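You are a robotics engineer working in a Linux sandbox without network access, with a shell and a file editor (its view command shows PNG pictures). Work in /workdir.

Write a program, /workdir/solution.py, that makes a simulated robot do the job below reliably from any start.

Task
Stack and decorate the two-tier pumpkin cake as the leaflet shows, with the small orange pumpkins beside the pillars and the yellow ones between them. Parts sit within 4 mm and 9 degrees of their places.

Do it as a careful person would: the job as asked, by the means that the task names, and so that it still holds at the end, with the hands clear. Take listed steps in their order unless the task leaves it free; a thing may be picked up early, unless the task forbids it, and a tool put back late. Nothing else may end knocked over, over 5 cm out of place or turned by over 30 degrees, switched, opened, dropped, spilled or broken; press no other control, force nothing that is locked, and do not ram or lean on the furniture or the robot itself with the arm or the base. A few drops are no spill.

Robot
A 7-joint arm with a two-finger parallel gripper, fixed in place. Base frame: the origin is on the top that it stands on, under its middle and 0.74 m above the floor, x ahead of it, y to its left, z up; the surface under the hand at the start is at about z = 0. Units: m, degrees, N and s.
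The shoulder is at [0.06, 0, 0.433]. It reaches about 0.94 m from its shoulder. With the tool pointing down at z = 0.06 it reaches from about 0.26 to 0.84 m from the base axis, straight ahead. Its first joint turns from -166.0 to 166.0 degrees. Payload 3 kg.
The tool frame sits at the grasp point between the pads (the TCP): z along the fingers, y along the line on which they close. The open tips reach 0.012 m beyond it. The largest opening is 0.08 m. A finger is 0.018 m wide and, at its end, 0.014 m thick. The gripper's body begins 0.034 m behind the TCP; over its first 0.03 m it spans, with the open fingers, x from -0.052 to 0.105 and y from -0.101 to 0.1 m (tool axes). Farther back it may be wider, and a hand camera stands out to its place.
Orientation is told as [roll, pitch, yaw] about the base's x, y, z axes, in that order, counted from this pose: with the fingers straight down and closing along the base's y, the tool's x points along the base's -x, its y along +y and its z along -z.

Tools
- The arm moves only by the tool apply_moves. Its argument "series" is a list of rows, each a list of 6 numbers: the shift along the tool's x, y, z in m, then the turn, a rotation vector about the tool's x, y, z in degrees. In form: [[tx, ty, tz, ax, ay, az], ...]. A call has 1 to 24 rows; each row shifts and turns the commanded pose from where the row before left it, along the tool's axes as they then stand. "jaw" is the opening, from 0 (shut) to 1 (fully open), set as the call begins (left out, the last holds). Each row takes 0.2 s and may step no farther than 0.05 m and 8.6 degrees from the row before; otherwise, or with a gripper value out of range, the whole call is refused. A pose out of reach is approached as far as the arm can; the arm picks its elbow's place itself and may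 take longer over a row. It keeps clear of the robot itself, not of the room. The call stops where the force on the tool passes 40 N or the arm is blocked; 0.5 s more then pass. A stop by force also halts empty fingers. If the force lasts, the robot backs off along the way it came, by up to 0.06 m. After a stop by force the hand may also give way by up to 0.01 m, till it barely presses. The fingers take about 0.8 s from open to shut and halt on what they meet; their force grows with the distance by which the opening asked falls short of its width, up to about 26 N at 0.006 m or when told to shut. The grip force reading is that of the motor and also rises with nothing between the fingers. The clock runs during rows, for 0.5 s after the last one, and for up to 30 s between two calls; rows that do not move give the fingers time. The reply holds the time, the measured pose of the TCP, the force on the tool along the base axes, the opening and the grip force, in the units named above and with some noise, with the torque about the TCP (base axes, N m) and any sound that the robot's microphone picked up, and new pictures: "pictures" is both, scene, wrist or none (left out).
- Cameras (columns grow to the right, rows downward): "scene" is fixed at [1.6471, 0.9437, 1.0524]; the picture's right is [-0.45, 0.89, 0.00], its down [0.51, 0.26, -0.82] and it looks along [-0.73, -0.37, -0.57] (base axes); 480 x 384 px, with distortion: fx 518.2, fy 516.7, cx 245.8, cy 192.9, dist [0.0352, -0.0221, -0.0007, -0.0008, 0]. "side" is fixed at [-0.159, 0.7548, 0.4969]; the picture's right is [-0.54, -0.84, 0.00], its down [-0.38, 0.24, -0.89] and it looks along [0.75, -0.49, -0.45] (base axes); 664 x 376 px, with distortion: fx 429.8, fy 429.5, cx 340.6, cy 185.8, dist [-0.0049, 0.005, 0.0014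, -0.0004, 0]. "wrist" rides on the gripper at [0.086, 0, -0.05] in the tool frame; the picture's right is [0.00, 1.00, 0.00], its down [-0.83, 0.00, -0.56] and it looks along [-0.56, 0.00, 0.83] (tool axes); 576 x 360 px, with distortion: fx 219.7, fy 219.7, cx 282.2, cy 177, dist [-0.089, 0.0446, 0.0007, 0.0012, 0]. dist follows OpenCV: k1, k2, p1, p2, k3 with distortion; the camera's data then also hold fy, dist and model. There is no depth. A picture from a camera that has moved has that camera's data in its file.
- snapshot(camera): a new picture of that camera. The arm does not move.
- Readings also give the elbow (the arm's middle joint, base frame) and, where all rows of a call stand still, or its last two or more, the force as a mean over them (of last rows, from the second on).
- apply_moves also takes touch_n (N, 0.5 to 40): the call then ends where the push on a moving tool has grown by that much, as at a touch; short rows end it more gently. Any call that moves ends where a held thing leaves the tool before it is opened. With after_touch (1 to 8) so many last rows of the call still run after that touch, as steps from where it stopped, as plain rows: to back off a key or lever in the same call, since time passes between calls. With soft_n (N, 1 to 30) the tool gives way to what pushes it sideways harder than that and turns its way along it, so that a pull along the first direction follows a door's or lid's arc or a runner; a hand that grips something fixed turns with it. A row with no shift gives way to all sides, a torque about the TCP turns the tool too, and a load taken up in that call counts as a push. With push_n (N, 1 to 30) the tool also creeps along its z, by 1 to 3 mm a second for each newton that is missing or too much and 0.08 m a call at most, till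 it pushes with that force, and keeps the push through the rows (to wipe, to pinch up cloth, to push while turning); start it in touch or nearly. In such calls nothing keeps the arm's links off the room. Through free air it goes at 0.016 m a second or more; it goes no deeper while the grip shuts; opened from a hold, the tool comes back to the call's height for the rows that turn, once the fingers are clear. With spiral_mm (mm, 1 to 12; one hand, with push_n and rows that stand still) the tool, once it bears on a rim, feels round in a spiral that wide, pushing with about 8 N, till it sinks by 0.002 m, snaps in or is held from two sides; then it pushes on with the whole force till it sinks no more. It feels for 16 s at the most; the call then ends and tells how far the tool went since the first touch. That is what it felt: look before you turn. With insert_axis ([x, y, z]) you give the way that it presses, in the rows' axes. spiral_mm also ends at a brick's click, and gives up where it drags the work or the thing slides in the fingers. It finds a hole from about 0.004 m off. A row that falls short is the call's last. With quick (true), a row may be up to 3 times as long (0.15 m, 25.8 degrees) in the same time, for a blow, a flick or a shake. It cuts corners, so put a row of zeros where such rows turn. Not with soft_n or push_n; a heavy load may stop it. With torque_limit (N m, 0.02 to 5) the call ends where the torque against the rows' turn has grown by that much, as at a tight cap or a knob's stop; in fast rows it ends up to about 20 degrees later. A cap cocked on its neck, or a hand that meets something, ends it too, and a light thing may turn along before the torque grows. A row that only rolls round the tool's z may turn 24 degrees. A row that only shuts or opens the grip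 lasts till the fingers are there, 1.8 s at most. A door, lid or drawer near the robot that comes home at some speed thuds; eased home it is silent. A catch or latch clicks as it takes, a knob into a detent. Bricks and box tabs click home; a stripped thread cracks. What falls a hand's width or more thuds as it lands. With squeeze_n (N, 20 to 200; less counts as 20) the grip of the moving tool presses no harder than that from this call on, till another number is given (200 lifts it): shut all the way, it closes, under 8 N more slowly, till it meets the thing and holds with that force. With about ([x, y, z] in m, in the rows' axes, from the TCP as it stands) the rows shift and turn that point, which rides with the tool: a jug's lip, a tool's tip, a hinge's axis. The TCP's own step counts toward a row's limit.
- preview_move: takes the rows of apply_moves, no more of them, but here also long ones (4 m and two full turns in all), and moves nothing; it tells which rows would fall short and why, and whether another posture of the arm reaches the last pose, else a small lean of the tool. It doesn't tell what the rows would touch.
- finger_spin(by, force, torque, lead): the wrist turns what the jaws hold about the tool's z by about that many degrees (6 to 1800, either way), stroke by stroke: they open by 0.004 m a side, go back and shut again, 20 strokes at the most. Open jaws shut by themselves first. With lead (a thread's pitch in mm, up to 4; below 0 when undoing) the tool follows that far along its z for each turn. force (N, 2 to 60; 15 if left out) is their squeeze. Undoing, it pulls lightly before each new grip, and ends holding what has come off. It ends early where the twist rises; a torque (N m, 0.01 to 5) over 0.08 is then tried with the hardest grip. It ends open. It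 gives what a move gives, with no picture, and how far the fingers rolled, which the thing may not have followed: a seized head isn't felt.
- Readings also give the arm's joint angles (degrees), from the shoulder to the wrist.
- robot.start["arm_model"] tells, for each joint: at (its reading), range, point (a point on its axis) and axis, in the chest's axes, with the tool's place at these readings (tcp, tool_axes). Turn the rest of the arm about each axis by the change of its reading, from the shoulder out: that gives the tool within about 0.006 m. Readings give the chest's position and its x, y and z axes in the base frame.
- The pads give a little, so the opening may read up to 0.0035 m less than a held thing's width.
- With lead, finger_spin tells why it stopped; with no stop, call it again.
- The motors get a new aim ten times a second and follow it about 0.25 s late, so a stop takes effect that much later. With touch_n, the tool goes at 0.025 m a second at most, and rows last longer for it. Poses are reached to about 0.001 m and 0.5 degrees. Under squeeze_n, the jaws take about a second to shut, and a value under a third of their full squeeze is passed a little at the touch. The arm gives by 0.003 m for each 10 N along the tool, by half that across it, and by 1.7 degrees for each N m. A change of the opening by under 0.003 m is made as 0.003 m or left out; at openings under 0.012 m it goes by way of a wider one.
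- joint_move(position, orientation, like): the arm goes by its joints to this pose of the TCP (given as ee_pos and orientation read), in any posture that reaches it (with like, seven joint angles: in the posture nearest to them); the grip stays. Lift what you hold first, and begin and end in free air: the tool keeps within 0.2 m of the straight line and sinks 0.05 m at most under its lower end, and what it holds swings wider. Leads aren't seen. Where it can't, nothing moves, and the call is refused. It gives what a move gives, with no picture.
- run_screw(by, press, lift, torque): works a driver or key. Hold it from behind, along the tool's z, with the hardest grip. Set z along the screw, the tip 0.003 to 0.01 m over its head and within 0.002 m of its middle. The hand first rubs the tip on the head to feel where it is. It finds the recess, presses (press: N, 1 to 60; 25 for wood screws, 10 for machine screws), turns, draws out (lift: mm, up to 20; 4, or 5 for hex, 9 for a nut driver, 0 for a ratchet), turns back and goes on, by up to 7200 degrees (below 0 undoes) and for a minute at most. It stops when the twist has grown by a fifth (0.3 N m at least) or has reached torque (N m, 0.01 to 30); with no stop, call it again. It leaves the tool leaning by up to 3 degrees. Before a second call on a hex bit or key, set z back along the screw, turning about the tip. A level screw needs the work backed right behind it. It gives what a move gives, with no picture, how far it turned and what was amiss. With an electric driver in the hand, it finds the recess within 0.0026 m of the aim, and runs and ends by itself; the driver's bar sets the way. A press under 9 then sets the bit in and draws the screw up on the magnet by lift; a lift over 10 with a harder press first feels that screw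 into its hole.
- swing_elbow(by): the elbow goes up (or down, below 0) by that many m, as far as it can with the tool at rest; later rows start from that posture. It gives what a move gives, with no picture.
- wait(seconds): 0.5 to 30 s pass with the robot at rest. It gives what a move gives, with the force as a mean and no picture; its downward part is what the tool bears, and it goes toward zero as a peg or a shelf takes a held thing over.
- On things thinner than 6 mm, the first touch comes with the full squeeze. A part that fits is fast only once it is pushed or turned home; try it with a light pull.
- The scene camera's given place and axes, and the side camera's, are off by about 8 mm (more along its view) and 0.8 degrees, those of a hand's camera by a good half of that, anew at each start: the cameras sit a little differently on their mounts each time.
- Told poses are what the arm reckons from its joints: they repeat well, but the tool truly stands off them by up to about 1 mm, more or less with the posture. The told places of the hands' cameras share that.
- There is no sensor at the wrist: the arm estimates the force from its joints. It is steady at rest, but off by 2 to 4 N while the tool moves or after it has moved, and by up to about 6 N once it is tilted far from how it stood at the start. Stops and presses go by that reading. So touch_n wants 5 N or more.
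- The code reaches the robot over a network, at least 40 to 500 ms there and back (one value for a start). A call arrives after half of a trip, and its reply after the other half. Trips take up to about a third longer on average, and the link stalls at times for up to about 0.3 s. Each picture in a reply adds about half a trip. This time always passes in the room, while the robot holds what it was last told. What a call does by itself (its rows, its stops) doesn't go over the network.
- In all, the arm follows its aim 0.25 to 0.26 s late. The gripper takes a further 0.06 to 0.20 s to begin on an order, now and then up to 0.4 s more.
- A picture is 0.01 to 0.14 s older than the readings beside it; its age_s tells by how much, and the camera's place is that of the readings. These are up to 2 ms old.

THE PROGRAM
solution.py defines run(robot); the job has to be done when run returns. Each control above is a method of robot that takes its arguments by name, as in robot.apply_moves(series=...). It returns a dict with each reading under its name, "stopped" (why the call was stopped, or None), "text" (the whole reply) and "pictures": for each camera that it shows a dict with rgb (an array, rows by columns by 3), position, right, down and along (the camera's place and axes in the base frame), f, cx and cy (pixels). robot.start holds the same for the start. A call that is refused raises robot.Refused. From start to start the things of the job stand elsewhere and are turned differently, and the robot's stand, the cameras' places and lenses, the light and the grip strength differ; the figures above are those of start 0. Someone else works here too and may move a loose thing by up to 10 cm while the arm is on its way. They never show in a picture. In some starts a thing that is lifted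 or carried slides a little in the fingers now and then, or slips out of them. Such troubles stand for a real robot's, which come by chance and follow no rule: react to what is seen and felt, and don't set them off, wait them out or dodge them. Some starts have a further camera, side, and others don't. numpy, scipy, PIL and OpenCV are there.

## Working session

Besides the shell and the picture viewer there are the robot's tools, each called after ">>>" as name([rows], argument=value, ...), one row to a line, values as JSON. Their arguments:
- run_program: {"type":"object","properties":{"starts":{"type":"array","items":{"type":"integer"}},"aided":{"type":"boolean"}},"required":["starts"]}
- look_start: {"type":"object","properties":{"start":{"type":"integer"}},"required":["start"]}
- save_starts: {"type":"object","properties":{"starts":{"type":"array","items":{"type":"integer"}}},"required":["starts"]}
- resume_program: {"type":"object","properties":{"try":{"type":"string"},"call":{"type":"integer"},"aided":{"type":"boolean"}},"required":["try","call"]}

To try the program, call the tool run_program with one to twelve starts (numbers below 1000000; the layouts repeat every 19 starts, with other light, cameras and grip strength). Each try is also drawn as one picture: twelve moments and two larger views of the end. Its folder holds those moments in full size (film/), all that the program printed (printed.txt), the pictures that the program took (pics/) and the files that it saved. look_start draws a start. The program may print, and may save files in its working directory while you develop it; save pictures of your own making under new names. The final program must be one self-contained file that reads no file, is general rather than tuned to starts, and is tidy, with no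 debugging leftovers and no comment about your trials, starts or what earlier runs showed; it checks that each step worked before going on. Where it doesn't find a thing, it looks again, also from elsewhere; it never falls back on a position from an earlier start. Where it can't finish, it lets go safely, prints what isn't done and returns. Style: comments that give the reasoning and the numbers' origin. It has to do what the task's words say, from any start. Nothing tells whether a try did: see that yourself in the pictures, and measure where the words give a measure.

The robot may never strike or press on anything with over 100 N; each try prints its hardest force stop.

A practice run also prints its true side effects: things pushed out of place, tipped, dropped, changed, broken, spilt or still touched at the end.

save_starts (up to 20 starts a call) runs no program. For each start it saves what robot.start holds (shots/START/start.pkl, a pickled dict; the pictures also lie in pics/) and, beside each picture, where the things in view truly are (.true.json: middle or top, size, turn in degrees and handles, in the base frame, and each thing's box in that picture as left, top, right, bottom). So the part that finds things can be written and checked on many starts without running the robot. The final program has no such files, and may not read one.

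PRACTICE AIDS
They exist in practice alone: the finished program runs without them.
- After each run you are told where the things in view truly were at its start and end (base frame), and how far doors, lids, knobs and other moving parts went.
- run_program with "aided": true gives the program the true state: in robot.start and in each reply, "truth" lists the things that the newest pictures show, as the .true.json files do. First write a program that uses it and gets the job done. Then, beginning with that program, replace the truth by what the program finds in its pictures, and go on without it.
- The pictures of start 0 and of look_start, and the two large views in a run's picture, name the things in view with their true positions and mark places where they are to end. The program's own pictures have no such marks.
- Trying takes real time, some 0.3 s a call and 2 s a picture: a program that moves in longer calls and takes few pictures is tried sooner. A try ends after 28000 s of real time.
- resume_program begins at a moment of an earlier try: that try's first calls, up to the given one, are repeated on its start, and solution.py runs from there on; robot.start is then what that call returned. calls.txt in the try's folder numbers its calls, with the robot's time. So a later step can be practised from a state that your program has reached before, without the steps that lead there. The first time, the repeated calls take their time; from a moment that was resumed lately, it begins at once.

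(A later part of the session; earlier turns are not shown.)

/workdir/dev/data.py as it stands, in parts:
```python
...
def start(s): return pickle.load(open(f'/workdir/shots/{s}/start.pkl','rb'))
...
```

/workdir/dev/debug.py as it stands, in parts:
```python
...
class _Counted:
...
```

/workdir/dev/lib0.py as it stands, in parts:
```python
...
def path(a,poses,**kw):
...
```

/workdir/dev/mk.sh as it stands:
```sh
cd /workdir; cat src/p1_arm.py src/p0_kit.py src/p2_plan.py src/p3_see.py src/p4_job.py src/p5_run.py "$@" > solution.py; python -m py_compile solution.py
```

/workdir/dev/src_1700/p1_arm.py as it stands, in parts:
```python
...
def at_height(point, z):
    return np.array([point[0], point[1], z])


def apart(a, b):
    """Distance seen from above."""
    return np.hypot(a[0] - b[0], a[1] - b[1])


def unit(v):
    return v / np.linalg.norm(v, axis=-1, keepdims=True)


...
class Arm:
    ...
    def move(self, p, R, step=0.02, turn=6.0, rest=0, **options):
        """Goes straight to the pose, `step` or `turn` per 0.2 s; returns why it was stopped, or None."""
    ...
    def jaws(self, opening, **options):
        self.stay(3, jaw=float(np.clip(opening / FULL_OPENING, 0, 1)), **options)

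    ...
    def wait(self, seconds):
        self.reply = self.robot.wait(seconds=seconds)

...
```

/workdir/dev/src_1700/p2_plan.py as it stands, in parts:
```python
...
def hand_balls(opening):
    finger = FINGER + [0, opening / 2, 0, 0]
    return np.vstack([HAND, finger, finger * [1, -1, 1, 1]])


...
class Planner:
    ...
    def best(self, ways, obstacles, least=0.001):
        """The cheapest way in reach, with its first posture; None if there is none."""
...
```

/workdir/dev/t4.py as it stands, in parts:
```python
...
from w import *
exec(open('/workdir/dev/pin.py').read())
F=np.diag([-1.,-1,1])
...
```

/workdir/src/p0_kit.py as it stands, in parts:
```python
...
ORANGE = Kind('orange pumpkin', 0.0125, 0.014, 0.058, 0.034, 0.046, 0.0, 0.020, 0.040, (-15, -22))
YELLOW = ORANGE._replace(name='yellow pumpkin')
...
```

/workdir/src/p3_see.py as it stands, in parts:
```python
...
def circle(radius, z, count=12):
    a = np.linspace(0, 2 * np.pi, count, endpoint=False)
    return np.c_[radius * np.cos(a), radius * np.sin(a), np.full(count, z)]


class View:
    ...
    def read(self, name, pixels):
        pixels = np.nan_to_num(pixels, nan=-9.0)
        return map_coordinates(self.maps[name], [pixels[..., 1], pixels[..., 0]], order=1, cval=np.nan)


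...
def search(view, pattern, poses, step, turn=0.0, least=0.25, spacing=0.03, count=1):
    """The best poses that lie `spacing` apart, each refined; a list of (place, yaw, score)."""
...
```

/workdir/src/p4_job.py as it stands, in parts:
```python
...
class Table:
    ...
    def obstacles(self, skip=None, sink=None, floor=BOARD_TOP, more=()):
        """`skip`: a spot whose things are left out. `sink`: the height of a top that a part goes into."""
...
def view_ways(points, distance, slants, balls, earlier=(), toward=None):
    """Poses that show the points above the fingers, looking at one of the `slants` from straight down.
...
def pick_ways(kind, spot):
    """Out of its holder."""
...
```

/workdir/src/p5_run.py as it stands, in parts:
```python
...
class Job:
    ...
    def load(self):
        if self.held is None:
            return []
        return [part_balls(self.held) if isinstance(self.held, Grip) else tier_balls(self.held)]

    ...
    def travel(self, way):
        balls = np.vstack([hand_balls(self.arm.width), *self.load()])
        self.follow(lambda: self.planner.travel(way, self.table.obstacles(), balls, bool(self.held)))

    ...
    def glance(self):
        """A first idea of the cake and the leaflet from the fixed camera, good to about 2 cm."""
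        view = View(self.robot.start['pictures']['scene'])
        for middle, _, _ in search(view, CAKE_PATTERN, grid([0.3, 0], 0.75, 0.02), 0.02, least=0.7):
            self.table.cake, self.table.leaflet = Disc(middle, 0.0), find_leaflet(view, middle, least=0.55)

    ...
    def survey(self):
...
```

>>> run_program(starts=[233,235,237,238,239,240,241,242,243,244], aided=true)

```text
start 233: the program ran to its end; ended at 818 s after 493 calls; force stops 1, the hardest at 40 N; side effects: none; picture: runs/202_start233/film.png
truly, at the start (base frame, m): cake pillar middle [0.706, 0.359, 0.07], turned -179.0 degrees; cake pillar middle [0.771, 0.36, 0.07], turned -179.0 degrees; cake pillar middle [0.836, 0.362, 0.07], turned -179.0 degrees; small sugar pumpkin middle [0.221, 0.42, 0.036], turned -168.0 degrees; small sugar pumpkin middle [0.157, 0.407, 0.036], turned -168.0 degrees; small sugar pumpkin middle [0.17, 0.343, 0.036], turned -168.0 degrees; small sugar pumpkin middle [0.234, 0.356, 0.036], turned -168.0 degrees; small sugar pumpkin middle [0.093, 0.394, 0.036], turned -168.0 degrees; small sugar pumpkin middle [0.106, 0.33, 0.036], turned -168.0 degrees; small cake tier middle [0.775, 0.211, 0.073], turned -179.0 degrees; large sugar pumpkin middle [0.228, 0.258, 0.041], turned -168.0 degrees; cinnamon stick middle [0.145, 0.241, 0.032], turned -168.0 degrees; decoration board middle [0.179, 0.299, 0.017], turned -168.0 degrees; large cake tier middle [0.465, 0.255, 0.039], turned -180.0 degrees
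truly, at the end (base frame, m): cake pillar middle [0.504, 0.277, 0.07], turned -143.0 degrees; cake pillar middle [0.426, 0.278, 0.07], turned -75.0 degrees; cake pillar middle [0.465, 0.21, 0.07], turned -124.0 degrees; small sugar pumpkin middle [0.535, 0.296, 0.08], turned 107.0 degrees; small sugar pumpkin middle [0.395, 0.215, 0.08], turned 161.0 degrees; small sugar pumpkin middle [0.464, 0.174, 0.08], turned -24.0 degrees; small sugar pumpkin middle [0.465, 0.336, 0.08], turned -160.0 degrees; small sugar pumpkin middle [0.395, 0.296, 0.08], turned -156.0 degrees; small sugar pumpkin middle [0.536, 0.215, 0.08], turned 177.0 degrees; small cake tier middle [0.464, 0.256, 0.148], turned -60.0 degrees; large sugar pumpkin middle [0.464, 0.256, 0.188], turned -118.0 degrees; cinnamon stick middle [0.465, 0.256, 0.221], turned 179.0 degrees; large cake tier middle [0.465, 0.255, 0.039], turned -180.0 degrees; cake leaflet middle [0.494, -0.033, 0.133], turned 177.0 degrees; decoration board middle [0.179, 0.299, 0.017], turned -169.0 degrees; tier board middle [0.775, 0.246, 0.026], turned -178.0 degrees
TROUBLE pick the large pumpkin is not in the fingers

start 235: the program ran to its end; ended at 723 s after 527 calls; force stops 0; side effects: none; picture: runs/202_start235/film.png
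truly, at the start (base frame, m): cake pillar middle [0.664, 0.368, 0.07], turned -169.0 degrees; cake pillar middle [0.728, 0.381, 0.07], turned -169.0 degrees; cake pillar middle [0.791, 0.394, 0.07], turned -169.0 degrees; small sugar pumpkin middle [0.207, 0.406, 0.036], turned -164.0 degrees; small sugar pumpkin middle [0.145, 0.388, 0.036], turned -164.0 degrees; small sugar pumpkin middle [0.163, 0.326, 0.036], turned -164.0 degrees; small sugar pumpkin middle [0.226, 0.344, 0.036], turned -164.0 degrees; small sugar pumpkin middle [0.083, 0.37, 0.036], turned -164.0 degrees; small sugar pumpkin middle [0.101, 0.307, 0.036], turned -164.0 degrees; small cake tier middle [0.757, 0.234, 0.073], turned -169.0 degrees; large sugar pumpkin middle [0.228, 0.246, 0.041], turned -164.0 degrees; cinnamon stick middle [0.147, 0.222, 0.032], turned -164.0 degrees; decoration board middle [0.176, 0.282, 0.017], turned -164.0 degrees; large cake tier middle [0.465, 0.255, 0.039], turned -180.0 degrees
truly, at the end (base frame, m): cake pillar middle [0.504, 0.277, 0.07], turned -146.0 degrees; cake pillar middle [0.427, 0.277, 0.07], turned -79.0 degrees; cake pillar middle [0.465, 0.21, 0.07], turned -99.0 degrees; small sugar pumpkin middle [0.536, 0.295, 0.08], turned 142.0 degrees; small sugar pumpkin middle [0.465, 0.336, 0.08], turned -158.0 degrees; small sugar pumpkin middle [0.465, 0.173, 0.08], turned -13.0 degrees; small sugar pumpkin middle [0.395, 0.214, 0.08], turned 151.0 degrees; small sugar pumpkin middle [0.395, 0.295, 0.08], turned -118.0 degrees; small sugar pumpkin middle [0.535, 0.215, 0.08], turned 133.0 degrees; small cake tier middle [0.465, 0.255, 0.147], turned -59.0 degrees; large sugar pumpkin middle [0.464, 0.255, 0.186], turned -143.0 degrees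; cinnamon stick middle [0.465, 0.255, 0.219], turned -140.0 degrees; large cake tier middle [0.465, 0.255, 0.039], turned 180.0 degrees; cake leaflet middle [0.436, -0.031, 0.133], turned -174.0 degrees; tier board middle [0.752, 0.269, 0.026], turned -168.0 degrees; decoration board middle [0.176, 0.283, 0.017], turned -164.0 degrees
TROUBLE stack_tier the small tier sits loosely in the grip

start 237: the program ran to its end; ended at 736 s after 476 calls; force stops 0; side effects: none; picture: runs/202_start237/film.png
truly, at the start (base frame, m): cake pillar middle [0.726, -0.249, 0.07], turned 131.0 degrees; cake pillar middle [0.769, -0.297, 0.07], turned 131.0 degrees; cake pillar middle [0.812, -0.346, 0.07], turned 131.0 degrees; small sugar pumpkin middle [0.419, 0.075, 0.036], turned 138.0 degrees; small sugar pumpkin middle [0.371, 0.119, 0.036], turned 138.0 degrees; small sugar pumpkin middle [0.327, 0.071, 0.036], turned 138.0 degrees; small sugar pumpkin middle [0.375, 0.027, 0.036], turned 138.0 degrees; small sugar pumpkin middle [0.323, 0.163, 0.036], turned 138.0 degrees; small sugar pumpkin middle [0.279, 0.115, 0.036], turned 138.0 degrees; small cake tier middle [0.657, -0.397, 0.073], turned 131.0 degrees; large sugar pumpkin middle [0.293, -0.026, 0.041], turned 138.0 degrees; cinnamon stick middle [0.23, 0.031, 0.032], turned 138.0 degrees; decoration board middle [0.297, 0.037, 0.017], turned 138.0 degrees; large cake tier middle [0.474, -0.184, 0.039], turned 135.0 degrees
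truly, at the end (base frame, m): cake pillar middle [0.517, -0.196, 0.07], turned -123.0 degrees; cake pillar middle [0.462, -0.14, 0.07], turned -168.0 degrees; cake pillar middle [0.442, -0.216, 0.07], turned -157.0 degrees; small sugar pumpkin middle [0.552, -0.205, 0.08], turned 104.0 degrees; small sugar pumpkin middle [0.531, -0.127, 0.08], turned 138.0 degrees; small sugar pumpkin middle [0.417, -0.241, 0.08], turned -56.0 degrees; small sugar pumpkin middle [0.396, -0.163, 0.08], turned 92.0 degrees; small sugar pumpkin middle [0.453, -0.105, 0.08], turned 113.0 degrees; small sugar pumpkin middle [0.495, -0.262, 0.08], turned 103.0 degrees; small cake tier middle [0.473, -0.183, 0.148], turned -105.0 degrees; large sugar pumpkin middle [0.473, -0.183, 0.188], turned 178.0 degrees; cinnamon stick middle [0.472, -0.183, 0.221], turned 171.0 degrees; large cake tier middle [0.474, -0.184, 0.039], turned 135.0 degrees; cake leaflet middle [0.262, -0.368, 0.133], turned 142.0 degrees; tier board middle [0.684, -0.374, 0.026], turned 132.0 degrees; decoration board middle [0.297, 0.038, 0.017], turned 138.0 degrees

start 238: the program ran to its end; ended at 1249 s after 575 calls; force stops 0; side effects: cake pumpkin on the floor; picture: runs/202_start238/film.png
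truly, at the start (base frame, m): cake pillar middle [0.707, 0.389, 0.07], turned 168.0 degrees; cake pillar middle [0.77, 0.376, 0.07], turned 168.0 degrees; cake pillar middle [0.834, 0.363, 0.07], turned 168.0 degrees; small sugar pumpkin middle [0.231, 0.419, 0.036], turned -170.0 degrees; small sugar pumpkin middle [0.167, 0.407, 0.036], turned -170.0 degrees; small sugar pumpkin middle [0.178, 0.343, 0.036], turned -170.0 degrees; small sugar pumpkin middle [0.242, 0.355, 0.036], turned -170.0 degrees; small sugar pumpkin middle [0.103, 0.396, 0.036], turned -170.0 degrees; small sugar pumpkin middle [0.114, 0.332, 0.036], turned -170.0 degrees; small cake tier middle [0.74, 0.229, 0.073], turned 168.0 degrees; large sugar pumpkin middle [0.234, 0.257, 0.041], turned -170.0 degrees; cinnamon stick middle [0.15, 0.242, 0.032], turned -170.0 degrees; decoration board middle [0.186, 0.299, 0.017], turned -170.0 degrees
truly, at the end (base frame, m): cake pillar middle [0.426, 0.277, 0.07], turned -91.0 degrees; cake pillar middle [0.465, 0.21, 0.07], turned -126.0 degrees; cake pillar middle [0.504, 0.277, 0.07], turned -132.0 degrees; small sugar pumpkin middle [0.395, 0.295, 0.08], turned -159.0 degrees; small sugar pumpkin middle [-0.18, 0.991, -0.727], turned 159.0 degrees; small sugar pumpkin middle [0.535, 0.296, 0.08], turned 139.0 degrees; small sugar pumpkin middle [0.395, 0.214, 0.08], turned 160.0 degrees; small sugar pumpkin middle [0.465, 0.174, 0.08], turned 24.0 degrees; small sugar pumpkin middle [0.535, 0.214, 0.08], turned 174.0 degrees; small cake tier middle [0.74, 0.229, 0.073], turned 168.0 degrees; large sugar pumpkin middle [0.234, 0.257, 0.041], turned -170.0 degrees; cinnamon stick middle [0.15, 0.242, 0.032], turned -170.0 degrees; decoration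 board middle [0.186, 0.299, 0.017], turned -170.0 degrees; large cake tier middle [0.465, 0.255, 0.039], turned -180.0 degrees; cake leaflet middle [0.445, -0.028, 0.133], turned -178.0 degrees
TROUBLE come_over the yellow pumpkin is not in the fingers
TROUBLE find_fallen no yellow pumpkin was found
TROUBLE find_fallen no yellow pumpkin was found
TROUBLE find_fallen no yellow pumpkin was found
TROUBLE find_fallen no yellow pumpkin was found
TROUBLE find_fallen no yellow pumpkin was found
TROUBLE find_fallen no yellow pumpkin was found
TROUBLE find_fallen no yellow pumpkin was found
TROUBLE find_fallen no yellow pumpkin was found
Stopped: no yellow pumpkin was found. Not done: yellow pumpkin, large pumpkin, cinnamon stick, small tier

start 239: the program ran to its end; ended at 1052 s after 554 calls; force stops 0; side effects: cake pumpkin on the floor; picture: runs/202_start239/film.png
truly, at the start (base frame, m): cake pillar middle [0.687, 0.38, 0.07], turned -169.0 degrees; cake pillar middle [0.751, 0.393, 0.07], turned -169.0 degrees; cake pillar middle [0.814, 0.406, 0.07], turned -169.0 degrees; small sugar pumpkin middle [0.223, 0.401, 0.036], turned -174.0 degrees; small sugar pumpkin middle [0.158, 0.394, 0.036], turned -174.0 degrees; small sugar pumpkin middle [0.165, 0.329, 0.036], turned -174.0 degrees; small sugar pumpkin middle [0.23, 0.336, 0.036], turned -174.0 degrees; small sugar pumpkin middle [0.093, 0.387, 0.036], turned -174.0 degrees; small sugar pumpkin middle [0.1, 0.322, 0.036], turned -174.0 degrees; small cake tier middle [0.781, 0.246, 0.073], turned -169.0 degrees; large sugar pumpkin middle [0.215, 0.239, 0.041], turned -174.0 degrees; cinnamon stick middle [0.13, 0.23, 0.032], turned -174.0 degrees; large cake tier middle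 [0.465, 0.255, 0.039], turned 180.0 degrees; cake leaflet middle [0.449, -0.026, 0.133], turned 178.0 degrees
truly, at the end (base frame, m): cake pillar middle [0.466, 0.21, 0.07], turned -80.0 degrees; cake pillar middle [0.503, 0.278, 0.07], turned -116.0 degrees; cake pillar middle [0.427, 0.278, 0.07], turned -123.0 degrees; small sugar pumpkin middle [0.465, 0.174, 0.08], turned 38.0 degrees; small sugar pumpkin middle [0.75, 1.121, -0.727], turned -51.0 degrees; small sugar pumpkin middle [0.394, 0.295, 0.08], turned 171.0 degrees; small sugar pumpkin middle [0.535, 0.215, 0.08], turned 125.0 degrees; small sugar pumpkin middle [0.535, 0.296, 0.08], turned 147.0 degrees; small sugar pumpkin middle [0.464, 0.336, 0.08], turned 135.0 degrees; small cake tier middle [0.781, 0.246, 0.073], turned -169.0 degrees; large sugar pumpkin middle [0.215, 0.239, 0.041], turned -174.0 degrees; cinnamon stick middle [0.13, 0.23, 0.032], turned -174.0 degrees; decoration board middle [0.17, 0.285, 0.017], turned -174.0 degrees; large cake tier middle [0.465, 0.255, 0.039], turned -180.0 degrees
TROUBLE come_over the yellow pumpkin is not in the fingers
TROUBLE find_fallen no yellow pumpkin was found
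TROUBLE find_fallen no yellow pumpkin was found
TROUBLE find_fallen no yellow pumpkin was found
TROUBLE find_fallen no yellow pumpkin was found
TROUBLE find_fallen no yellow pumpkin was found
TROUBLE find_fallen no yellow pumpkin was found
TROUBLE find_fallen no yellow pumpkin was found
TROUBLE find_fallen no yellow pumpkin was found
Stopped: no yellow pumpkin was found. Not done: yellow pumpkin, large pumpkin, cinnamon stick, small tier

start 240: the program ran to its end; ended at 708 s after 458 calls; force stops 0; side effects: none; picture: runs/202_start240/film.png
truly, at the start (base frame, m): cake pillar middle [0.702, 0.316, 0.07], turned 179.0 degrees; cake pillar middle [0.767, 0.315, 0.07], turned 179.0 degrees; cake pillar middle [0.832, 0.315, 0.07], turned 179.0 degrees; small sugar pumpkin middle [0.264, 0.366, 0.036], turned -178.0 degrees; small sugar pumpkin middle [0.199, 0.364, 0.036], turned -178.0 degrees; small sugar pumpkin middle [0.202, 0.299, 0.036], turned -178.0 degrees; small sugar pumpkin middle [0.267, 0.302, 0.036], turned -178.0 degrees; small sugar pumpkin middle [0.134, 0.362, 0.036], turned -178.0 degrees; small sugar pumpkin middle [0.137, 0.297, 0.036], turned -178.0 degrees; small cake tier middle [0.766, 0.165, 0.073], turned 179.0 degrees; large sugar pumpkin middle [0.245, 0.206, 0.041], turned -178.0 degrees; cinnamon stick middle [0.16, 0.203, 0.032], turned -178.0 degrees; large cake tier middle [0.465, 0.205, 0.039], turned -180.0 degrees; cake leaflet middle [0.483, -0.079, 0.133], turned 178.0 degrees; decoration board middle [0.203, 0.254, 0.017], turned -178.0 degrees; tier board middle [0.766, 0.2, 0.026], turned 179.0 degrees
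truly, at the end (base frame, m): cake pillar middle [0.465, 0.16, 0.07], turned -145.0 degrees; cake pillar middle [0.504, 0.227, 0.07], turned -121.0 degrees; cake pillar middle [0.426, 0.227, 0.07], turned -75.0 degrees; small sugar pumpkin middle [0.465, 0.124, 0.08], turned 32.0 degrees; small sugar pumpkin middle [0.535, 0.165, 0.08], turned 92.0 degrees; small sugar pumpkin middle [0.395, 0.246, 0.08], turned -103.0 degrees; small sugar pumpkin middle [0.464, 0.286, 0.08], turned -168.0 degrees; small sugar pumpkin middle [0.535, 0.246, 0.08], turned 171.0 degrees; small sugar pumpkin middle [0.394, 0.164, 0.08], turned 167.0 degrees; small cake tier middle [0.464, 0.205, 0.148], turned -60.0 degrees; large sugar pumpkin middle [0.465, 0.205, 0.188], turned 120.0 degrees; cinnamon stick middle [0.464, 0.204, 0.221], turned 146.0 degrees; large cake tier middle [0.465, 0.205, 0.039], turned -180.0 degrees; cake leaflet middle [0.483, -0.079, 0.133], turned 178.0 degrees; tier board middle [0.766, 0.2, 0.026], turned 179.0 degrees; decoration board middle [0.203, 0.254, 0.017], turned -178.0 degrees

start 241: the program ran to its end; ended at 648 s after 444 calls; force stops 0; side effects: none; picture: runs/202_start241/film.png
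truly, at the start (base frame, m): cake pillar middle [0.664, 0.392, 0.07], turned 176.0 degrees; cake pillar middle [0.728, 0.387, 0.07], turned 176.0 degrees; cake pillar middle [0.793, 0.382, 0.07], turned 176.0 degrees; small sugar pumpkin middle [0.259, 0.391, 0.036], turned 175.0 degrees; small sugar pumpkin middle [0.194, 0.396, 0.036], turned 175.0 degrees; small sugar pumpkin middle [0.189, 0.331, 0.036], turned 175.0 degrees; small sugar pumpkin middle [0.253, 0.326, 0.036], turned 175.0 degrees; small sugar pumpkin middle [0.129, 0.402, 0.036], turned 175.0 degrees; small sugar pumpkin middle [0.124, 0.337, 0.036], turned 175.0 degrees; small cake tier middle [0.717, 0.237, 0.073], turned 176.0 degrees; large sugar pumpkin middle [0.221, 0.233, 0.041], turned 175.0 degrees; cinnamon stick middle [0.136, 0.24, 0.032], turned 175.0 degrees; decoration board middle [0.185, 0.287, 0.017], turned 175.0 degrees
truly, at the end (base frame, m): cake pillar middle [0.504, 0.278, 0.07], turned -90.0 degrees; cake pillar middle [0.426, 0.278, 0.07], turned -129.0 degrees; cake pillar middle [0.465, 0.211, 0.07], turned -113.0 degrees; small sugar pumpkin middle [0.535, 0.295, 0.08], turned 107.0 degrees; small sugar pumpkin middle [0.465, 0.336, 0.08], turned -175.0 degrees; small sugar pumpkin middle [0.465, 0.174, 0.08], turned -19.0 degrees; small sugar pumpkin middle [0.395, 0.215, 0.08], turned 146.0 degrees; small sugar pumpkin middle [0.395, 0.295, 0.08], turned -109.0 degrees; small sugar pumpkin middle [0.536, 0.215, 0.08], turned 160.0 degrees; small cake tier middle [0.464, 0.256, 0.148], turned -60.0 degrees; large sugar pumpkin middle [0.464, 0.255, 0.188], turned 96.0 degrees; cinnamon stick middle [0.464, 0.255, 0.221], turned -152.0 degrees; large cake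 tier middle [0.465, 0.255, 0.039], turned 180.0 degrees; cake leaflet middle [0.473, -0.028, 0.133], turned 180.0 degrees; tier board middle [0.719, 0.272, 0.026], turned 176.0 degrees; decoration board middle [0.185, 0.286, 0.017], turned 175.0 degrees

start 242: the program ran to its end; ended at 944 s after 519 calls; force stops 0; side effects: cake pumpkin on the floor; picture: runs/202_start242/film.png
truly, at the start (base frame, m): cake pillar middle [0.699, 0.346, 0.07], turned -156.0 degrees; cake pillar middle [0.758, 0.373, 0.07], turned -156.0 degrees; cake pillar middle [0.817, 0.4, 0.07], turned -156.0 degrees; small sugar pumpkin middle [0.231, 0.382, 0.036], turned -179.0 degrees; small sugar pumpkin middle [0.166, 0.38, 0.036], turned -179.0 degrees; small sugar pumpkin middle [0.167, 0.315, 0.036], turned -179.0 degrees; small sugar pumpkin middle [0.232, 0.317, 0.036], turned -179.0 degrees; small sugar pumpkin middle [0.101, 0.379, 0.036], turned -179.0 degrees; small sugar pumpkin middle [0.102, 0.314, 0.036], turned -179.0 degrees; small cake tier middle [0.82, 0.237, 0.073], turned -156.0 degrees; large sugar pumpkin middle [0.208, 0.221, 0.041], turned -179.0 degrees; cinnamon stick middle [0.123, 0.22, 0.032], turned -179.0 degrees; decoration board middle [0.168, 0.27, 0.017], turned -179.0 degrees; large cake tier middle [0.465, 0.255, 0.039], turned -180.0 degrees
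truly, at the end (base frame, m): cake pillar middle [0.504, 0.277, 0.07], turned -46.0 degrees; cake pillar middle [0.426, 0.277, 0.07], turned -91.0 degrees; cake pillar middle [0.465, 0.21, 0.07], turned -111.0 degrees; small sugar pumpkin middle [0.535, 0.296, 0.08], turned 153.0 degrees; small sugar pumpkin middle [0.465, 0.336, 0.08], turned -172.0 degrees; small sugar pumpkin middle [0.465, 0.174, 0.08], turned -2.0 degrees; small sugar pumpkin middle [0.609, 0.822, -0.727], turned -12.0 degrees; small sugar pumpkin middle [0.395, 0.295, 0.08], turned -149.0 degrees; small sugar pumpkin middle [0.395, 0.215, 0.08], turned 134.0 degrees; small cake tier middle [0.82, 0.237, 0.073], turned -156.0 degrees; large sugar pumpkin middle [0.208, 0.221, 0.041], turned -179.0 degrees; cinnamon stick middle [0.123, 0.22, 0.032], turned -179.0 degrees; decoration board middle [0.168, 0.27, 0.017], turned -179.0 degrees; large cake tier middle [0.465, 0.255, 0.039], turned 180.0 degrees
TROUBLE come_over the yellow pumpkin is not in the fingers
TROUBLE find_fallen no yellow pumpkin was found
TROUBLE find_fallen no yellow pumpkin was found
TROUBLE find_fallen no yellow pumpkin was found
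TROUBLE find_fallen no yellow pumpkin was found
TROUBLE find_fallen no yellow pumpkin was found
TROUBLE find_fallen no yellow pumpkin was found
TROUBLE find_fallen no yellow pumpkin was found
TROUBLE find_fallen no yellow pumpkin was found
Stopped: no yellow pumpkin was found. Not done: yellow pumpkin, large pumpkin, cinnamon stick, small tier

start 243: the program ran to its end; ended at 701 s after 488 calls; force stops 0; side effects: none; picture: runs/202_start243/film.png
truly, at the start (base frame, m): cake pillar middle [0.698, 0.315, 0.07], turned -166.0 degrees; cake pillar middle [0.762, 0.331, 0.07], turned -166.0 degrees; cake pillar middle [0.825, 0.347, 0.07], turned -166.0 degrees; small sugar pumpkin middle [0.254, 0.372, 0.036], turned -178.0 degrees; small sugar pumpkin middle [0.189, 0.37, 0.036], turned -178.0 degrees; small sugar pumpkin middle [0.191, 0.305, 0.036], turned -178.0 degrees; small sugar pumpkin middle [0.256, 0.307, 0.036], turned -178.0 degrees; small sugar pumpkin middle [0.124, 0.368, 0.036], turned -178.0 degrees; small sugar pumpkin middle [0.126, 0.303, 0.036], turned -178.0 degrees; small cake tier middle [0.798, 0.186, 0.073], turned -166.0 degrees; large sugar pumpkin middle [0.234, 0.212, 0.041], turned -178.0 degrees; cinnamon stick middle [0.149, 0.209, 0.032], turned -178.0 degrees; large cake tier middle [0.465, 0.205, 0.039], turned 180.0 degrees; decoration board middle [0.193, 0.26, 0.017], turned -178.0 degrees
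truly, at the end (base frame, m): cake pillar middle [0.504, 0.228, 0.07], turned -54.0 degrees; cake pillar middle [0.427, 0.227, 0.07], turned -104.0 degrees; cake pillar middle [0.465, 0.16, 0.07], turned -91.0 degrees; small sugar pumpkin middle [0.535, 0.245, 0.08], turned 142.0 degrees; small sugar pumpkin middle [0.465, 0.286, 0.08], turned -172.0 degrees; small sugar pumpkin middle [0.465, 0.124, 0.08], turned -5.0 degrees; small sugar pumpkin middle [0.394, 0.164, 0.08], turned 137.0 degrees; small sugar pumpkin middle [0.395, 0.246, 0.08], turned -147.0 degrees; small sugar pumpkin middle [0.535, 0.164, 0.08], turned 132.0 degrees; small cake tier middle [0.464, 0.205, 0.148], turned -60.0 degrees; large sugar pumpkin middle [0.464, 0.205, 0.188], turned 117.0 degrees; cinnamon stick middle [0.464, 0.204, 0.221], turned 173.0 degrees; large cake tier middle [0.465, 0.205, 0.039], turned 180.0 degrees; cake leaflet middle [0.435, -0.077, 0.133], turned 178.0 degrees; tier board middle [0.79, 0.22, 0.026], turned -166.0 degrees; decoration board middle [0.193, 0.26, 0.017], turned -178.0 degrees
TROUBLE find_fallen no cinnamon stick was found

start 244: the program ran to its end; ended at 660 s after 458 calls; force stops 0; side effects: none; picture: runs/202_start244/film.png
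truly, at the start (base frame, m): cake pillar middle [0.676, 0.384, 0.07], turned -175.0 degrees; cake pillar middle [0.741, 0.389, 0.07], turned -175.0 degrees; cake pillar middle [0.806, 0.394, 0.07], turned -175.0 degrees; small sugar pumpkin middle [0.264, 0.368, 0.036], turned -177.0 degrees; small sugar pumpkin middle [0.199, 0.364, 0.036], turned -177.0 degrees; small sugar pumpkin middle [0.203, 0.299, 0.036], turned -177.0 degrees; small sugar pumpkin middle [0.268, 0.303, 0.036], turned -177.0 degrees; small sugar pumpkin middle [0.135, 0.361, 0.036], turned -177.0 degrees; small sugar pumpkin middle [0.138, 0.296, 0.036], turned -177.0 degrees; small cake tier middle [0.753, 0.24, 0.073], turned -175.0 degrees; large sugar pumpkin middle [0.247, 0.207, 0.041], turned -177.0 degrees; cinnamon stick middle [0.162, 0.202, 0.032], turned -177.0 degrees; large cake tier middle [0.465, 0.255, 0.039], turned -180.0 degrees; decoration board middle [0.205, 0.255, 0.017], turned -177.0 degrees
truly, at the end (base frame, m): cake pillar middle [0.504, 0.277, 0.07], turned -65.0 degrees; cake pillar middle [0.426, 0.278, 0.07], turned -109.0 degrees; cake pillar middle [0.465, 0.21, 0.07], turned -84.0 degrees; small sugar pumpkin middle [0.535, 0.295, 0.08], turned 102.0 degrees; small sugar pumpkin middle [0.465, 0.336, 0.08], turned -167.0 degrees; small sugar pumpkin middle [0.465, 0.174, 0.08], turned 77.0 degrees; small sugar pumpkin middle [0.394, 0.214, 0.08], turned -177.0 degrees; small sugar pumpkin middle [0.395, 0.295, 0.08], turned -117.0 degrees; small sugar pumpkin middle [0.535, 0.214, 0.08], turned 147.0 degrees; small cake tier middle [0.464, 0.255, 0.148], turned -60.0 degrees; large sugar pumpkin middle [0.464, 0.256, 0.188], turned 118.0 degrees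; cinnamon stick middle [0.465, 0.257, 0.221], turned 136.0 degrees; large cake tier middle [0.465, 0.255, 0.039], turned 180.0 degrees; cake leaflet middle [0.437, -0.025, 0.133], turned 178.0 degrees; tier board middle [0.75, 0.274, 0.026], turned -175.0 degrees; decoration board middle [0.205, 0.255, 0.017], turned -177.0 degrees
```

```bash
cd /workdir/runs; for s in 238 239 242; do echo == $s; n=$(grep -m1 "TROUBLE in come_over" 202_start$s/log.txt | awk '{print substr($2,2)}'); grep -B3 -m1 "TROUBLE in come_over" 202_start$s/log.txt | cut -c1-150; awk -v n=$n '$1>=n-10 && $1<=n' 202_start$s/all.txt | cut -c1-170; done
```

```text
== 238
  403 c239 set_in [-0.6 -0.1] [0.058, 0.102] 0
  417 c247 pick yellow pumpkin 0.024 [ 74.  24.   0. 140.   7.  31.   8.]
  418 c249    STOP joint_move the held thing left the tool; the commanded pose is now the measured o [0.9, 2.8, -1.2]
  420 c249 TROUBLE in come_over the yellow pumpkin is not in the fingers pic 28
239 apply 1  402.6 [0.4012, 0.218, 0.1533] [0.0, 15.0, 29.9] [1.8, 1.4, -2.9] 0.036 0.1  [34, 17, -1, 144, 2, 34, 1]
240 apply 3 jaw 0.0400 405.3 [0.4012, 0.2181, 0.1534] [0.0, 15.0, 29.9] [1.6, 1.3, -3.1] 0.0399 0.1  [34, 17, -1, 144, 2, 34, 1]
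241 joint 0  407.6 [0.1753, 0.42, 0.1036] [-0.2, 15.1, 59.9] [4.1, 1.7, -0.6] 0.0399 0.0  [75, 28, 0, 137, 7, 30, 8]
242 apply 1  408.7 [0.1758, 0.4198, 0.1038] [-0.1, 15.1, 59.9] [4.1, 1.6, -0.7] 0.0399 0.1  [75, 28, 0, 137, 8, 30, 7]
243 apply 2  410.3 [0.1712, 0.4123, 0.0703] [-0.1, 15.1, 59.9] [0.9, 1.3, 0.0] 0.0399 0.0  [74, 33, 0, 136, 8, 26, 7]
244 apply 4  412.0 [0.1674, 0.4065, 0.0461] [-0.1, 15.1, 59.9] [1.8, 3.5, 1.2] 0.0399 0.2  [74, 36, 1, 136, 8, 23, 7]
245 apply 3 jaw 0.0000 413.7 [0.1674, 0.4065, 0.0463] [-0.1, 15.1, 59.9] [1.7, 3.6, 1.4] 0.024 29.3  [74, 36, 1, 136, 8, 23, 7]
246 apply 4  415.4 [0.1679, 0.4068, 0.068] [-0.1, 15.1, 59.9] [0.9, 0.3, -1.9] 0.024 28.9  [74, 33, 1, 137, 8, 25, 7]
247 apply 3  416.9 [0.1678, 0.4066, 0.1179] [-0.1, 15.1, 59.9] [0.0, 1.7, -3.0] 0.024 29.1  [74, 24, 0, 140, 7, 31, 8]
248 joint 0  418.4 [0.1687, 0.4085, 0.1627] [-0.1, 15.1, 59.9] [-0.5, 2.7, -2.7] 0.024 28.8  [74, 17, 0, 141, 6, 37, 9]
249 joint 0  419.9 [0.1684, 0.408, 0.1965] [0.0, 14.6, 59.9] [0.9, 2.8, -1.2] 0.0 22.7 the held thing left the tool; the comman [73, 11, 1, 142, 5, 41, 10]
== 239
  296 c210 set_in [-0.9 -0.3] [0.058, 0.102] 0
  310 c218 pick yellow pumpkin 0.0239 [ 75.  23.   2. 143. -17.  28. -12.]
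  313 c222    STOP joint_move the held thing left the tool; the commanded pose is now the measured o [-0.8, -0.6, -0.2]
  315 c222 TROUBLE in come_over the yellow pumpkin is not in the fingers pic 25
212 joint 0  301.3 [0.1544, 0.4091, 0.1048] [-0.1, 15.1, 105.0] [-0.3, 0.1, 0.4] 0.0401 0.0  [76, 26, 1, 140, -16, 28, -12]
213 apply 1  302.9 [0.1531, 0.4095, 0.1043] [-0.1, 15.1, 105.1] [0.0, -0.1, -1.3] 0.0401 0.0  [76, 26, 1, 140, -16, 28, -12]
214 apply 2  304.1 [0.1557, 0.4009, 0.0702] [-0.1, 15.1, 105.0] [-0.7, -1.0, -0.4] 0.0401 0.2  [77, 32, 0, 139, -18, 24, -11]
215 apply 4  305.6 [0.1576, 0.3949, 0.0458] [-0.1, 15.1, 105.1] [-1.0, 1.1, 1.2] 0.0401 0.0  [77, 36, -1, 138, -19, 20, -10]
216 apply 3 jaw 0.0000 307.2 [0.1576, 0.3945, 0.046] [-0.1, 15.1, 105.1] [-1.1, 0.5, 0.3] 0.0239 25.0  [77, 36, -1, 138, -19, 20, -10]
217 apply 4  308.7 [0.1574, 0.3947, 0.068] [-0.1, 15.1, 105.1] [0.2, -0.9, -3.1] 0.0239 25.1  [76, 32, 0, 140, -19, 22, -10]
218 apply 3  310.0 [0.1575, 0.3945, 0.1174] [-0.1, 15.1, 105.0] [0.8, -0.4, -0.8] 0.0239 24.7  [75, 23, 2, 143, -17, 28, -12]
219 joint 0  311.3 [0.1598, 0.3971, 0.1628] [-0.8, 15.4, 105.0] [-1.0, 0.3, -2.9] 0.0239 25.0  [74, 15, 4, 144, -16, 35, -14]
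220 joint 0  312.4 [0.1578, 0.3943, 0.206] [-0.2, 15.0, 105.2] [-0.6, 0.4, -1.1] 0.0239 25.1  [78, 8, 0, 146, -11, 40, -18]
221 joint 0  313.4 [0.2024, 0.3961, 0.2062] [-0.5, 14.9, 93.4] [-2.0, -1.2, -0.3] 0.0239 24.9  [75, 10, -3, 143, -8, 41, -15]
222 joint 0  314.9 [0.2483, 0.3924, 0.2071] [-0.4, 14.5, 81.7] [-0.8, -0.6, -0.2] 0.0 19.3 the held thing left the tool; the comman [67, 11, -1, 140, -6, 43, -11]
== 242
  319 c236 set_in [-0.   1.1] [0.058, 0.102] 0
  330 c244 pick yellow pumpkin 0.0238 [ 59.  19.   2. 151.  -1.  25.   2.]
  330 c245    STOP joint_move the held thing left the tool; the commanded pose is now the measured o [-0.1, 0.6, 0.1]
  332 c245 TROUBLE in come_over the yellow pumpkin is not in the fingers pic 28
235 apply 2  317.9 [0.466, 0.3425, 0.1532] [0.0, 15.0, 79.9] [1.7, 0.1, -2.3] 0.036 0.0  [42, 30, 0, 121, -14, 42, -27]
236 apply 1  318.8 [0.4661, 0.3426, 0.1529] [0.0, 15.0, 79.9] [1.8, 0.2, -2.3] 0.036 0.1  [42, 30, 0, 121, -14, 42, -27]
237 apply 3 jaw 0.0400 321.2 [0.4661, 0.3426, 0.1529] [0.0, 15.0, 79.9] [1.7, 0.2, -2.3] 0.0399 0.0  [42, 30, 0, 121, -14, 42, -27]
238 joint 0  322.9 [0.2388, 0.3291, 0.1041] [-0.1, 15.1, 60.0] [1.1, -0.6, -1.7] 0.0399 0.1  [60, 23, 1, 148, 0, 25, 2]
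239 apply 1  323.7 [0.2392, 0.3291, 0.104] [0.0, 15.2, 60.0] [1.1, -0.6, -1.7] 0.0399 0.0  [60, 23, 1, 148, 0, 25, 1]
240 apply 2  324.8 [0.2353, 0.3215, 0.0698] [0.0, 15.2, 60.0] [-0.9, 0.4, 0.3] 0.0399 0.0  [60, 29, 1, 147, -1, 19, 2]
241 apply 4  326.1 [0.232, 0.3162, 0.046] [0.0, 15.2, 60.0] [-0.1, 1.4, 1.4] 0.0399 0.0  [60, 33, 1, 146, -1, 16, 2]
242 apply 3 jaw 0.0000 327.7 [0.2318, 0.3162, 0.0459] [0.0, 15.2, 60.0] [0.3, 1.5, 1.5] 0.0238 40.9  [60, 33, 1, 146, -1, 16, 2]
243 apply 4  329.1 [0.2319, 0.3161, 0.0681] [0.0, 15.2, 60.0] [-0.1, 0.0, -1.2] 0.0238 39.6  [60, 29, 1, 148, -1, 18, 2]
244 apply 3  330.4 [0.2315, 0.3158, 0.1178] [0.0, 15.1, 60.0] [-0.7, -1.1, -0.9] 0.0238 40.5  [59, 19, 2, 151, -1, 25, 2]
245 joint 0  331.7 [0.265, 0.3067, 0.1252] [0.0, 15.1, 54.4] [-0.1, 0.6, 0.1] 0.0 30.6 the held thing left the tool; the comman [53, 18, 3, 150, -1, 27, 2]
```

```bash
cd /workdir/runs; python - <<'E'
import glob,re,os
for f in sorted(glob.glob('*/log.txt')):
    d=os.path.dirname(f)
    if int(d[:3])<100 or not os.path.exists(d+'/all.txt'): continue
    L=open(f).read().split('\n'); A={l.split()[0]:l for l in open(d+'/all.txt') if l.strip()}
    for i,l in enumerate(L):
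        m=re.search(r' c(\d+) TROUBLE in (\w+) the (orange|yellow|large) pumpkin (is not in the fingers|hangs)',l)
        if m and m[2]!='add_part' and any('left the tool' in x for x in L[max(0,i-2):i]):
            a=A.get(m[1],''); pos=re.findall(r'\[[^\]]*\]',a)
            nxt=next((x for x in L[i+1:] if 'find_fallen' in x or 'check_holder True' in x or 'put_back' in x),'')
            print(d,m[2],m[3],m[4][:5],a.split()[1] if a else '',pos[:1],re.sub(r'\s+',' ',nxt.replace('array(',''))[9:75])
E
ls /workdir/dev/*.py | tr '\n' ' ' | sed 's#/workdir/dev/##g'
```

```text
183_start1 pick yellow is no apply ['[0.3804, 0.0235, 0.1168]']  find_fallen yellow pumpkin ([453.9, -45. , 12.4]), 'err', [-0.9, 
183_start27 pick orange is no apply ['[0.1293, 0.4153, 0.1175]']  find_fallen orange pumpkin ([127.2, 416.7, 36. ]), 'err', [1.8, 0
187_start3 pick orange is no apply ['[0.1913, 0.3081, 0.0682]']  find_fallen orange pumpkin ([153.3, 440.7, 6.1]), 'err', [ 2.7, -
188_start201 come_over yellow is no joint ['[0.253, 0.316, 0.1357]']  TROUBLE in find_fallen no yellow pumpkin was found pic 38
188_start204 come_over orange is no joint ['[0.4263, 0.3592, 0.1427]']  TROUBLE in find_fallen no orange pumpkin was found pic 21
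196_start216 pick orange is no apply ['[0.2085, 0.4061, 0.112]']  TROUBLE in find_fallen no orange pumpkin was found pic 28
198_start220 pick yellow is no apply ['[0.2299, 0.3365, 0.1184]']  check_holder True
202_start233 pick large is no apply ['[0.229, 0.2579, 0.124]']  find_fallen large pumpkin ([349.9, 181.3, 20.4]), 'err', [ 0.1, -
202_start238 come_over yellow is no joint ['[0.1684, 0.408, 0.1965]']  TROUBLE in find_fallen no yellow pumpkin was found pic 42
202_start239 come_over yellow is no joint ['[0.2483, 0.3924, 0.2071]']  TROUBLE in find_fallen no yellow pumpkin was found pic 32
202_start242 come_over yellow is no joint ['[0.265, 0.3067, 0.1252]']  TROUBLE in find_fallen no yellow pumpkin was found pic 35
_e.py _state.py ba.py base.py body.py chain.py data.py debug.py drop.py e.py e0.py e1.py e2.py e3.py ed.py flat.py job_truth.py lay.py lib.py lib0.py mont.py o.py offl.py ov.py p4_pinch.py pin.py plan0.py reach.py rect.py ser.py show.py slides.py sq.py t.py t10.py t11.py t12.py t13.py t14.py t15.py t16.py t17.py t18.py t19.py t2.py t20.py t21.py t22.py t23.py t24.py t25.py t26.py t3.py t30.py t31.py t32.py t33.py t34.py t35.py t36.py t37.py t38.py t39.py t4.py t40.py t5.py t50.py t51.py t52.py t53.py t54.py t55.py t56.py t6.py t7.py t8.py t9.py tier_t.py w.py x.py 
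```

```bash
cd /workdir; cat dev/drop.py; ls runs | awk -F_ '{print $1}' | uniq -c | awk '$1>2{printf "%s(%s) ",$2,$1}'; python - <<'E'
import pickle
d=pickle.load(open('/workdir/shots/0/start.pkl','rb')); print(d.keys())
E
```

```text
_pick = Job.pick; _S['dropped'] = 0; _S['want'] = False
def _dpick(job, kind):
    _pick(job, kind)
    if not _S['want']: return
    _S['want'] = False; arm = job.arm; a = arm.p; b = job.table.cake.middle; rng = _S['rng']
    share = rng.uniform(0.1, 0.6) if rng.random() < 0.8 else rng.uniform(0.6, 0.8)
    p = at_height(a + share * (b - a), max(a[2], 0.13 + 0.09 * (kind is PILLAR) + 0.08 * (kind in (LARGE, STICK))) + rng.uniform(0, 0.02))
    if p[1] > 0.33: p[1] = 0.33
    R = turned('z', rng.uniform(-20, 20)) @ arm.R @ turned('y', 12 * (kind is PILLAR))
    q = job.planner.posture(p, R, arm.q)
    if LOW: arm.move(arm.p + rng.uniform(-0.02, 0.0) * UP + rng.uniform(0.002, 0.004) * heading(rng.uniform(0, 360)), arm.R)
    elif q is not None: job.travel(Way(0, [(p, R)], None, q=q))
    arm.jaws(kind.opening); arm.jaws(0.0); L('DROP', kind.name, arm.p * 1e3); job.check_hold()
Job.pick = _dpick
def run(robot):
    _S['job'] = job = Job(_Counted(robot)); _S['rng'] = np.random.default_rng(int(robot.start['ee_pos'][0] * 1e4) + SEED)
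    job.glance(); fails = 0
    for place in PLACES + TOPPINGS:
        _S['want'] = place.kind.name[0] in WHICH
        if place.kind is LARGE:
            if fails: break
            job.attempt(job.stack_tier)
        try: job.attempt(job.add_part, place); L('DONE', place.kind.name)
        except Trouble as e:
            L('GAVE UP', place.kind.name, e); print('GAVE UP', place.kind.name)
            try: job.get_clear(True)
            except Trouble: job.held = None; job.arm.jaws(0.06)
            job.lost_at = None; fails += 1
            if fails > 1: break
011(4) 066(12) 092(6) 156(8) 157(6) 165(6) 171(3) 175(3) 179(3) 180(3) 183(4) 187(3) 188(8) 189(4) 190(6) 196(5) 198(8) 201(8) 202(10) dict_keys(['stopped', 'text', 'clock', 'ee_pos', 'orientation', 'contact_force', 'moment', 'grip_width', 'grip_force', 'joint angles', 'elbow', 'chest position', 'chest axes', 'pictures', 'arm_model'])
```

View /workdir/runs/202_start242/film.png

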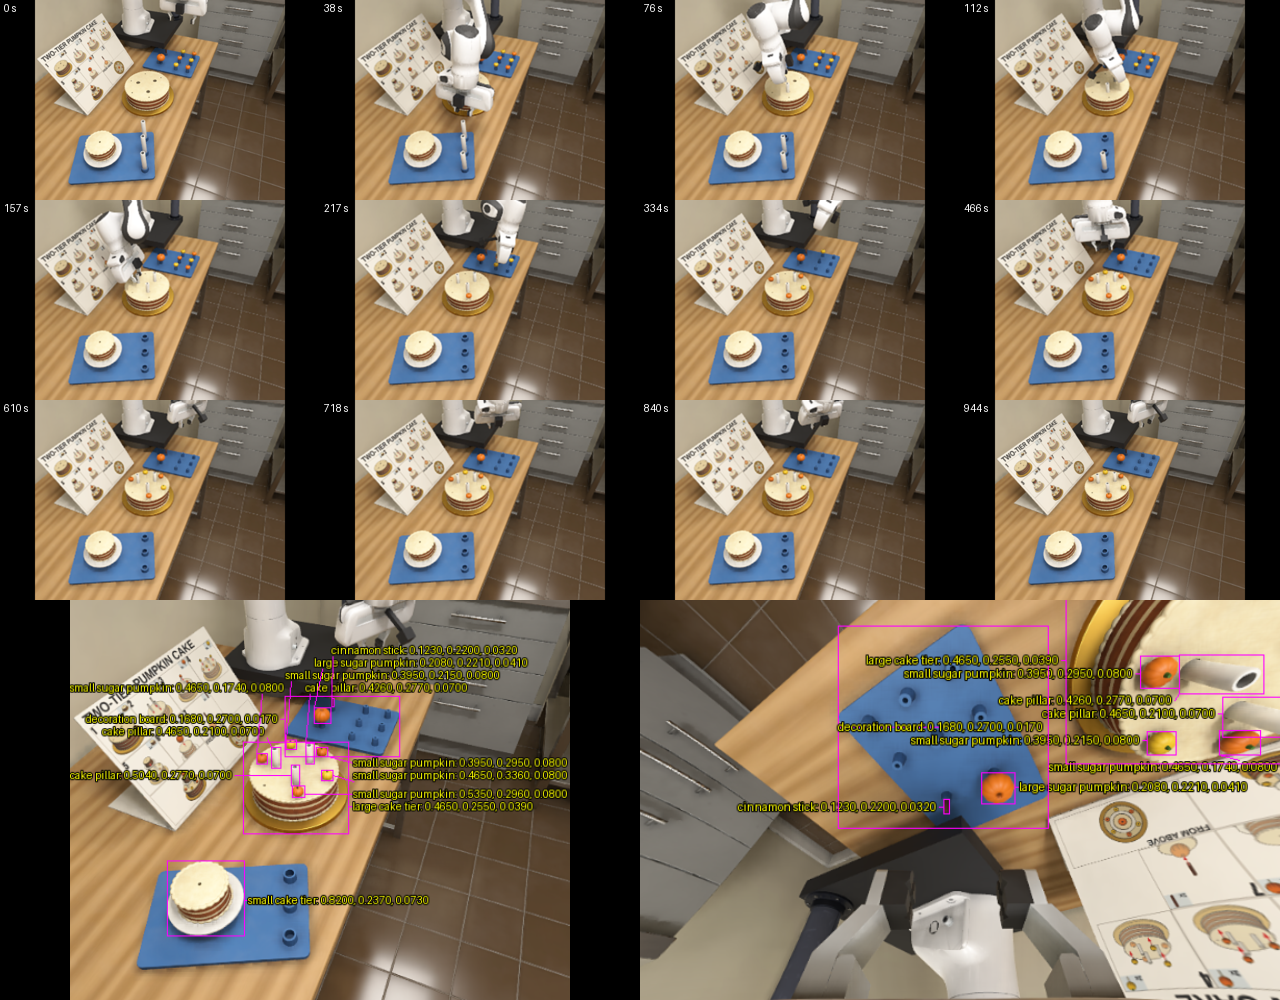

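```bash
cd /workdir; cat > dev/e.py <<'E'
QUIET=True
def run(robot):
    _S['job'] = job = Job(_Counted(robot)); rng=np.random.default_rng(int(robot.start['ee_pos'][0]*1e4)); arm,table=job.arm,job.table
    job.glance(); job.survey(); cake=table.cake.middle
    parts=sorted([e for e in table.waiting if e[0] in (ORANGE,YELLOW)],key=lambda e:apart(e[1],cake))
    zs=rng.permutation([0.074,0.074,0.105,0.105,0.15,0.15]); known=[]
    for (kind,spot),z in zip(parts,zs):
        try:
            way=job.planner.best(pick_ways(kind,spot),table.obstacles(skip=spot)); arm.jaws(kind.opening); job.travel(way)
            table.waiting=[e for e in table.waiting if e[1] is not spot]; table.holders.append((kind,spot))
            (grasp,R)=way.poses[2]; arm.move(*way.poses[1]); arm.move(grasp,R,step=0.008); arm.jaws(0.0); arm.move(at_height(grasp,z),R,step=0.008)
            if arm.width<0.02: L('LOST'); continue
            d=unit(at_height(cake-spot,0)); s=rng.uniform(0.01,max(0.02,min(0.15,apart(cake,spot)-0.17)))
            p=at_height(grasp+s*d,z); arm.move(p,R); arm.jaws(0.030); arm.move(at_height(p,0.2),R,step=0.04); arm.wait(3)
            v=job.planner.best(view_ways(at_height(p,0)+circle(0.2,0),0.42,(5,),hand_balls(0.03)),table.obstacles(),0.012); job.travel(v)
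            seen=[np.array(t['centre']) for c in ('wrist','scene') for t in robot.snapshot(camera=c)['truth'] if t['name']=='small sugar pumpkin']
            new=[c for c in seen if all(np.linalg.norm(c-k)>0.012 for k in known+[at_height(e[1],0.036) for e in table.waiting])]
            known+=new
            L('DROP',z,np.round(p*1e3),'gone' if not new else round(apart(new[0],p)*1e3),len(new),new and np.round(new[0]*1e3))
        except Trouble as e: L('ERR',e)
E
sh dev/mk.sh dev/debug.py dev/e.py
```

```text
(no output)
```

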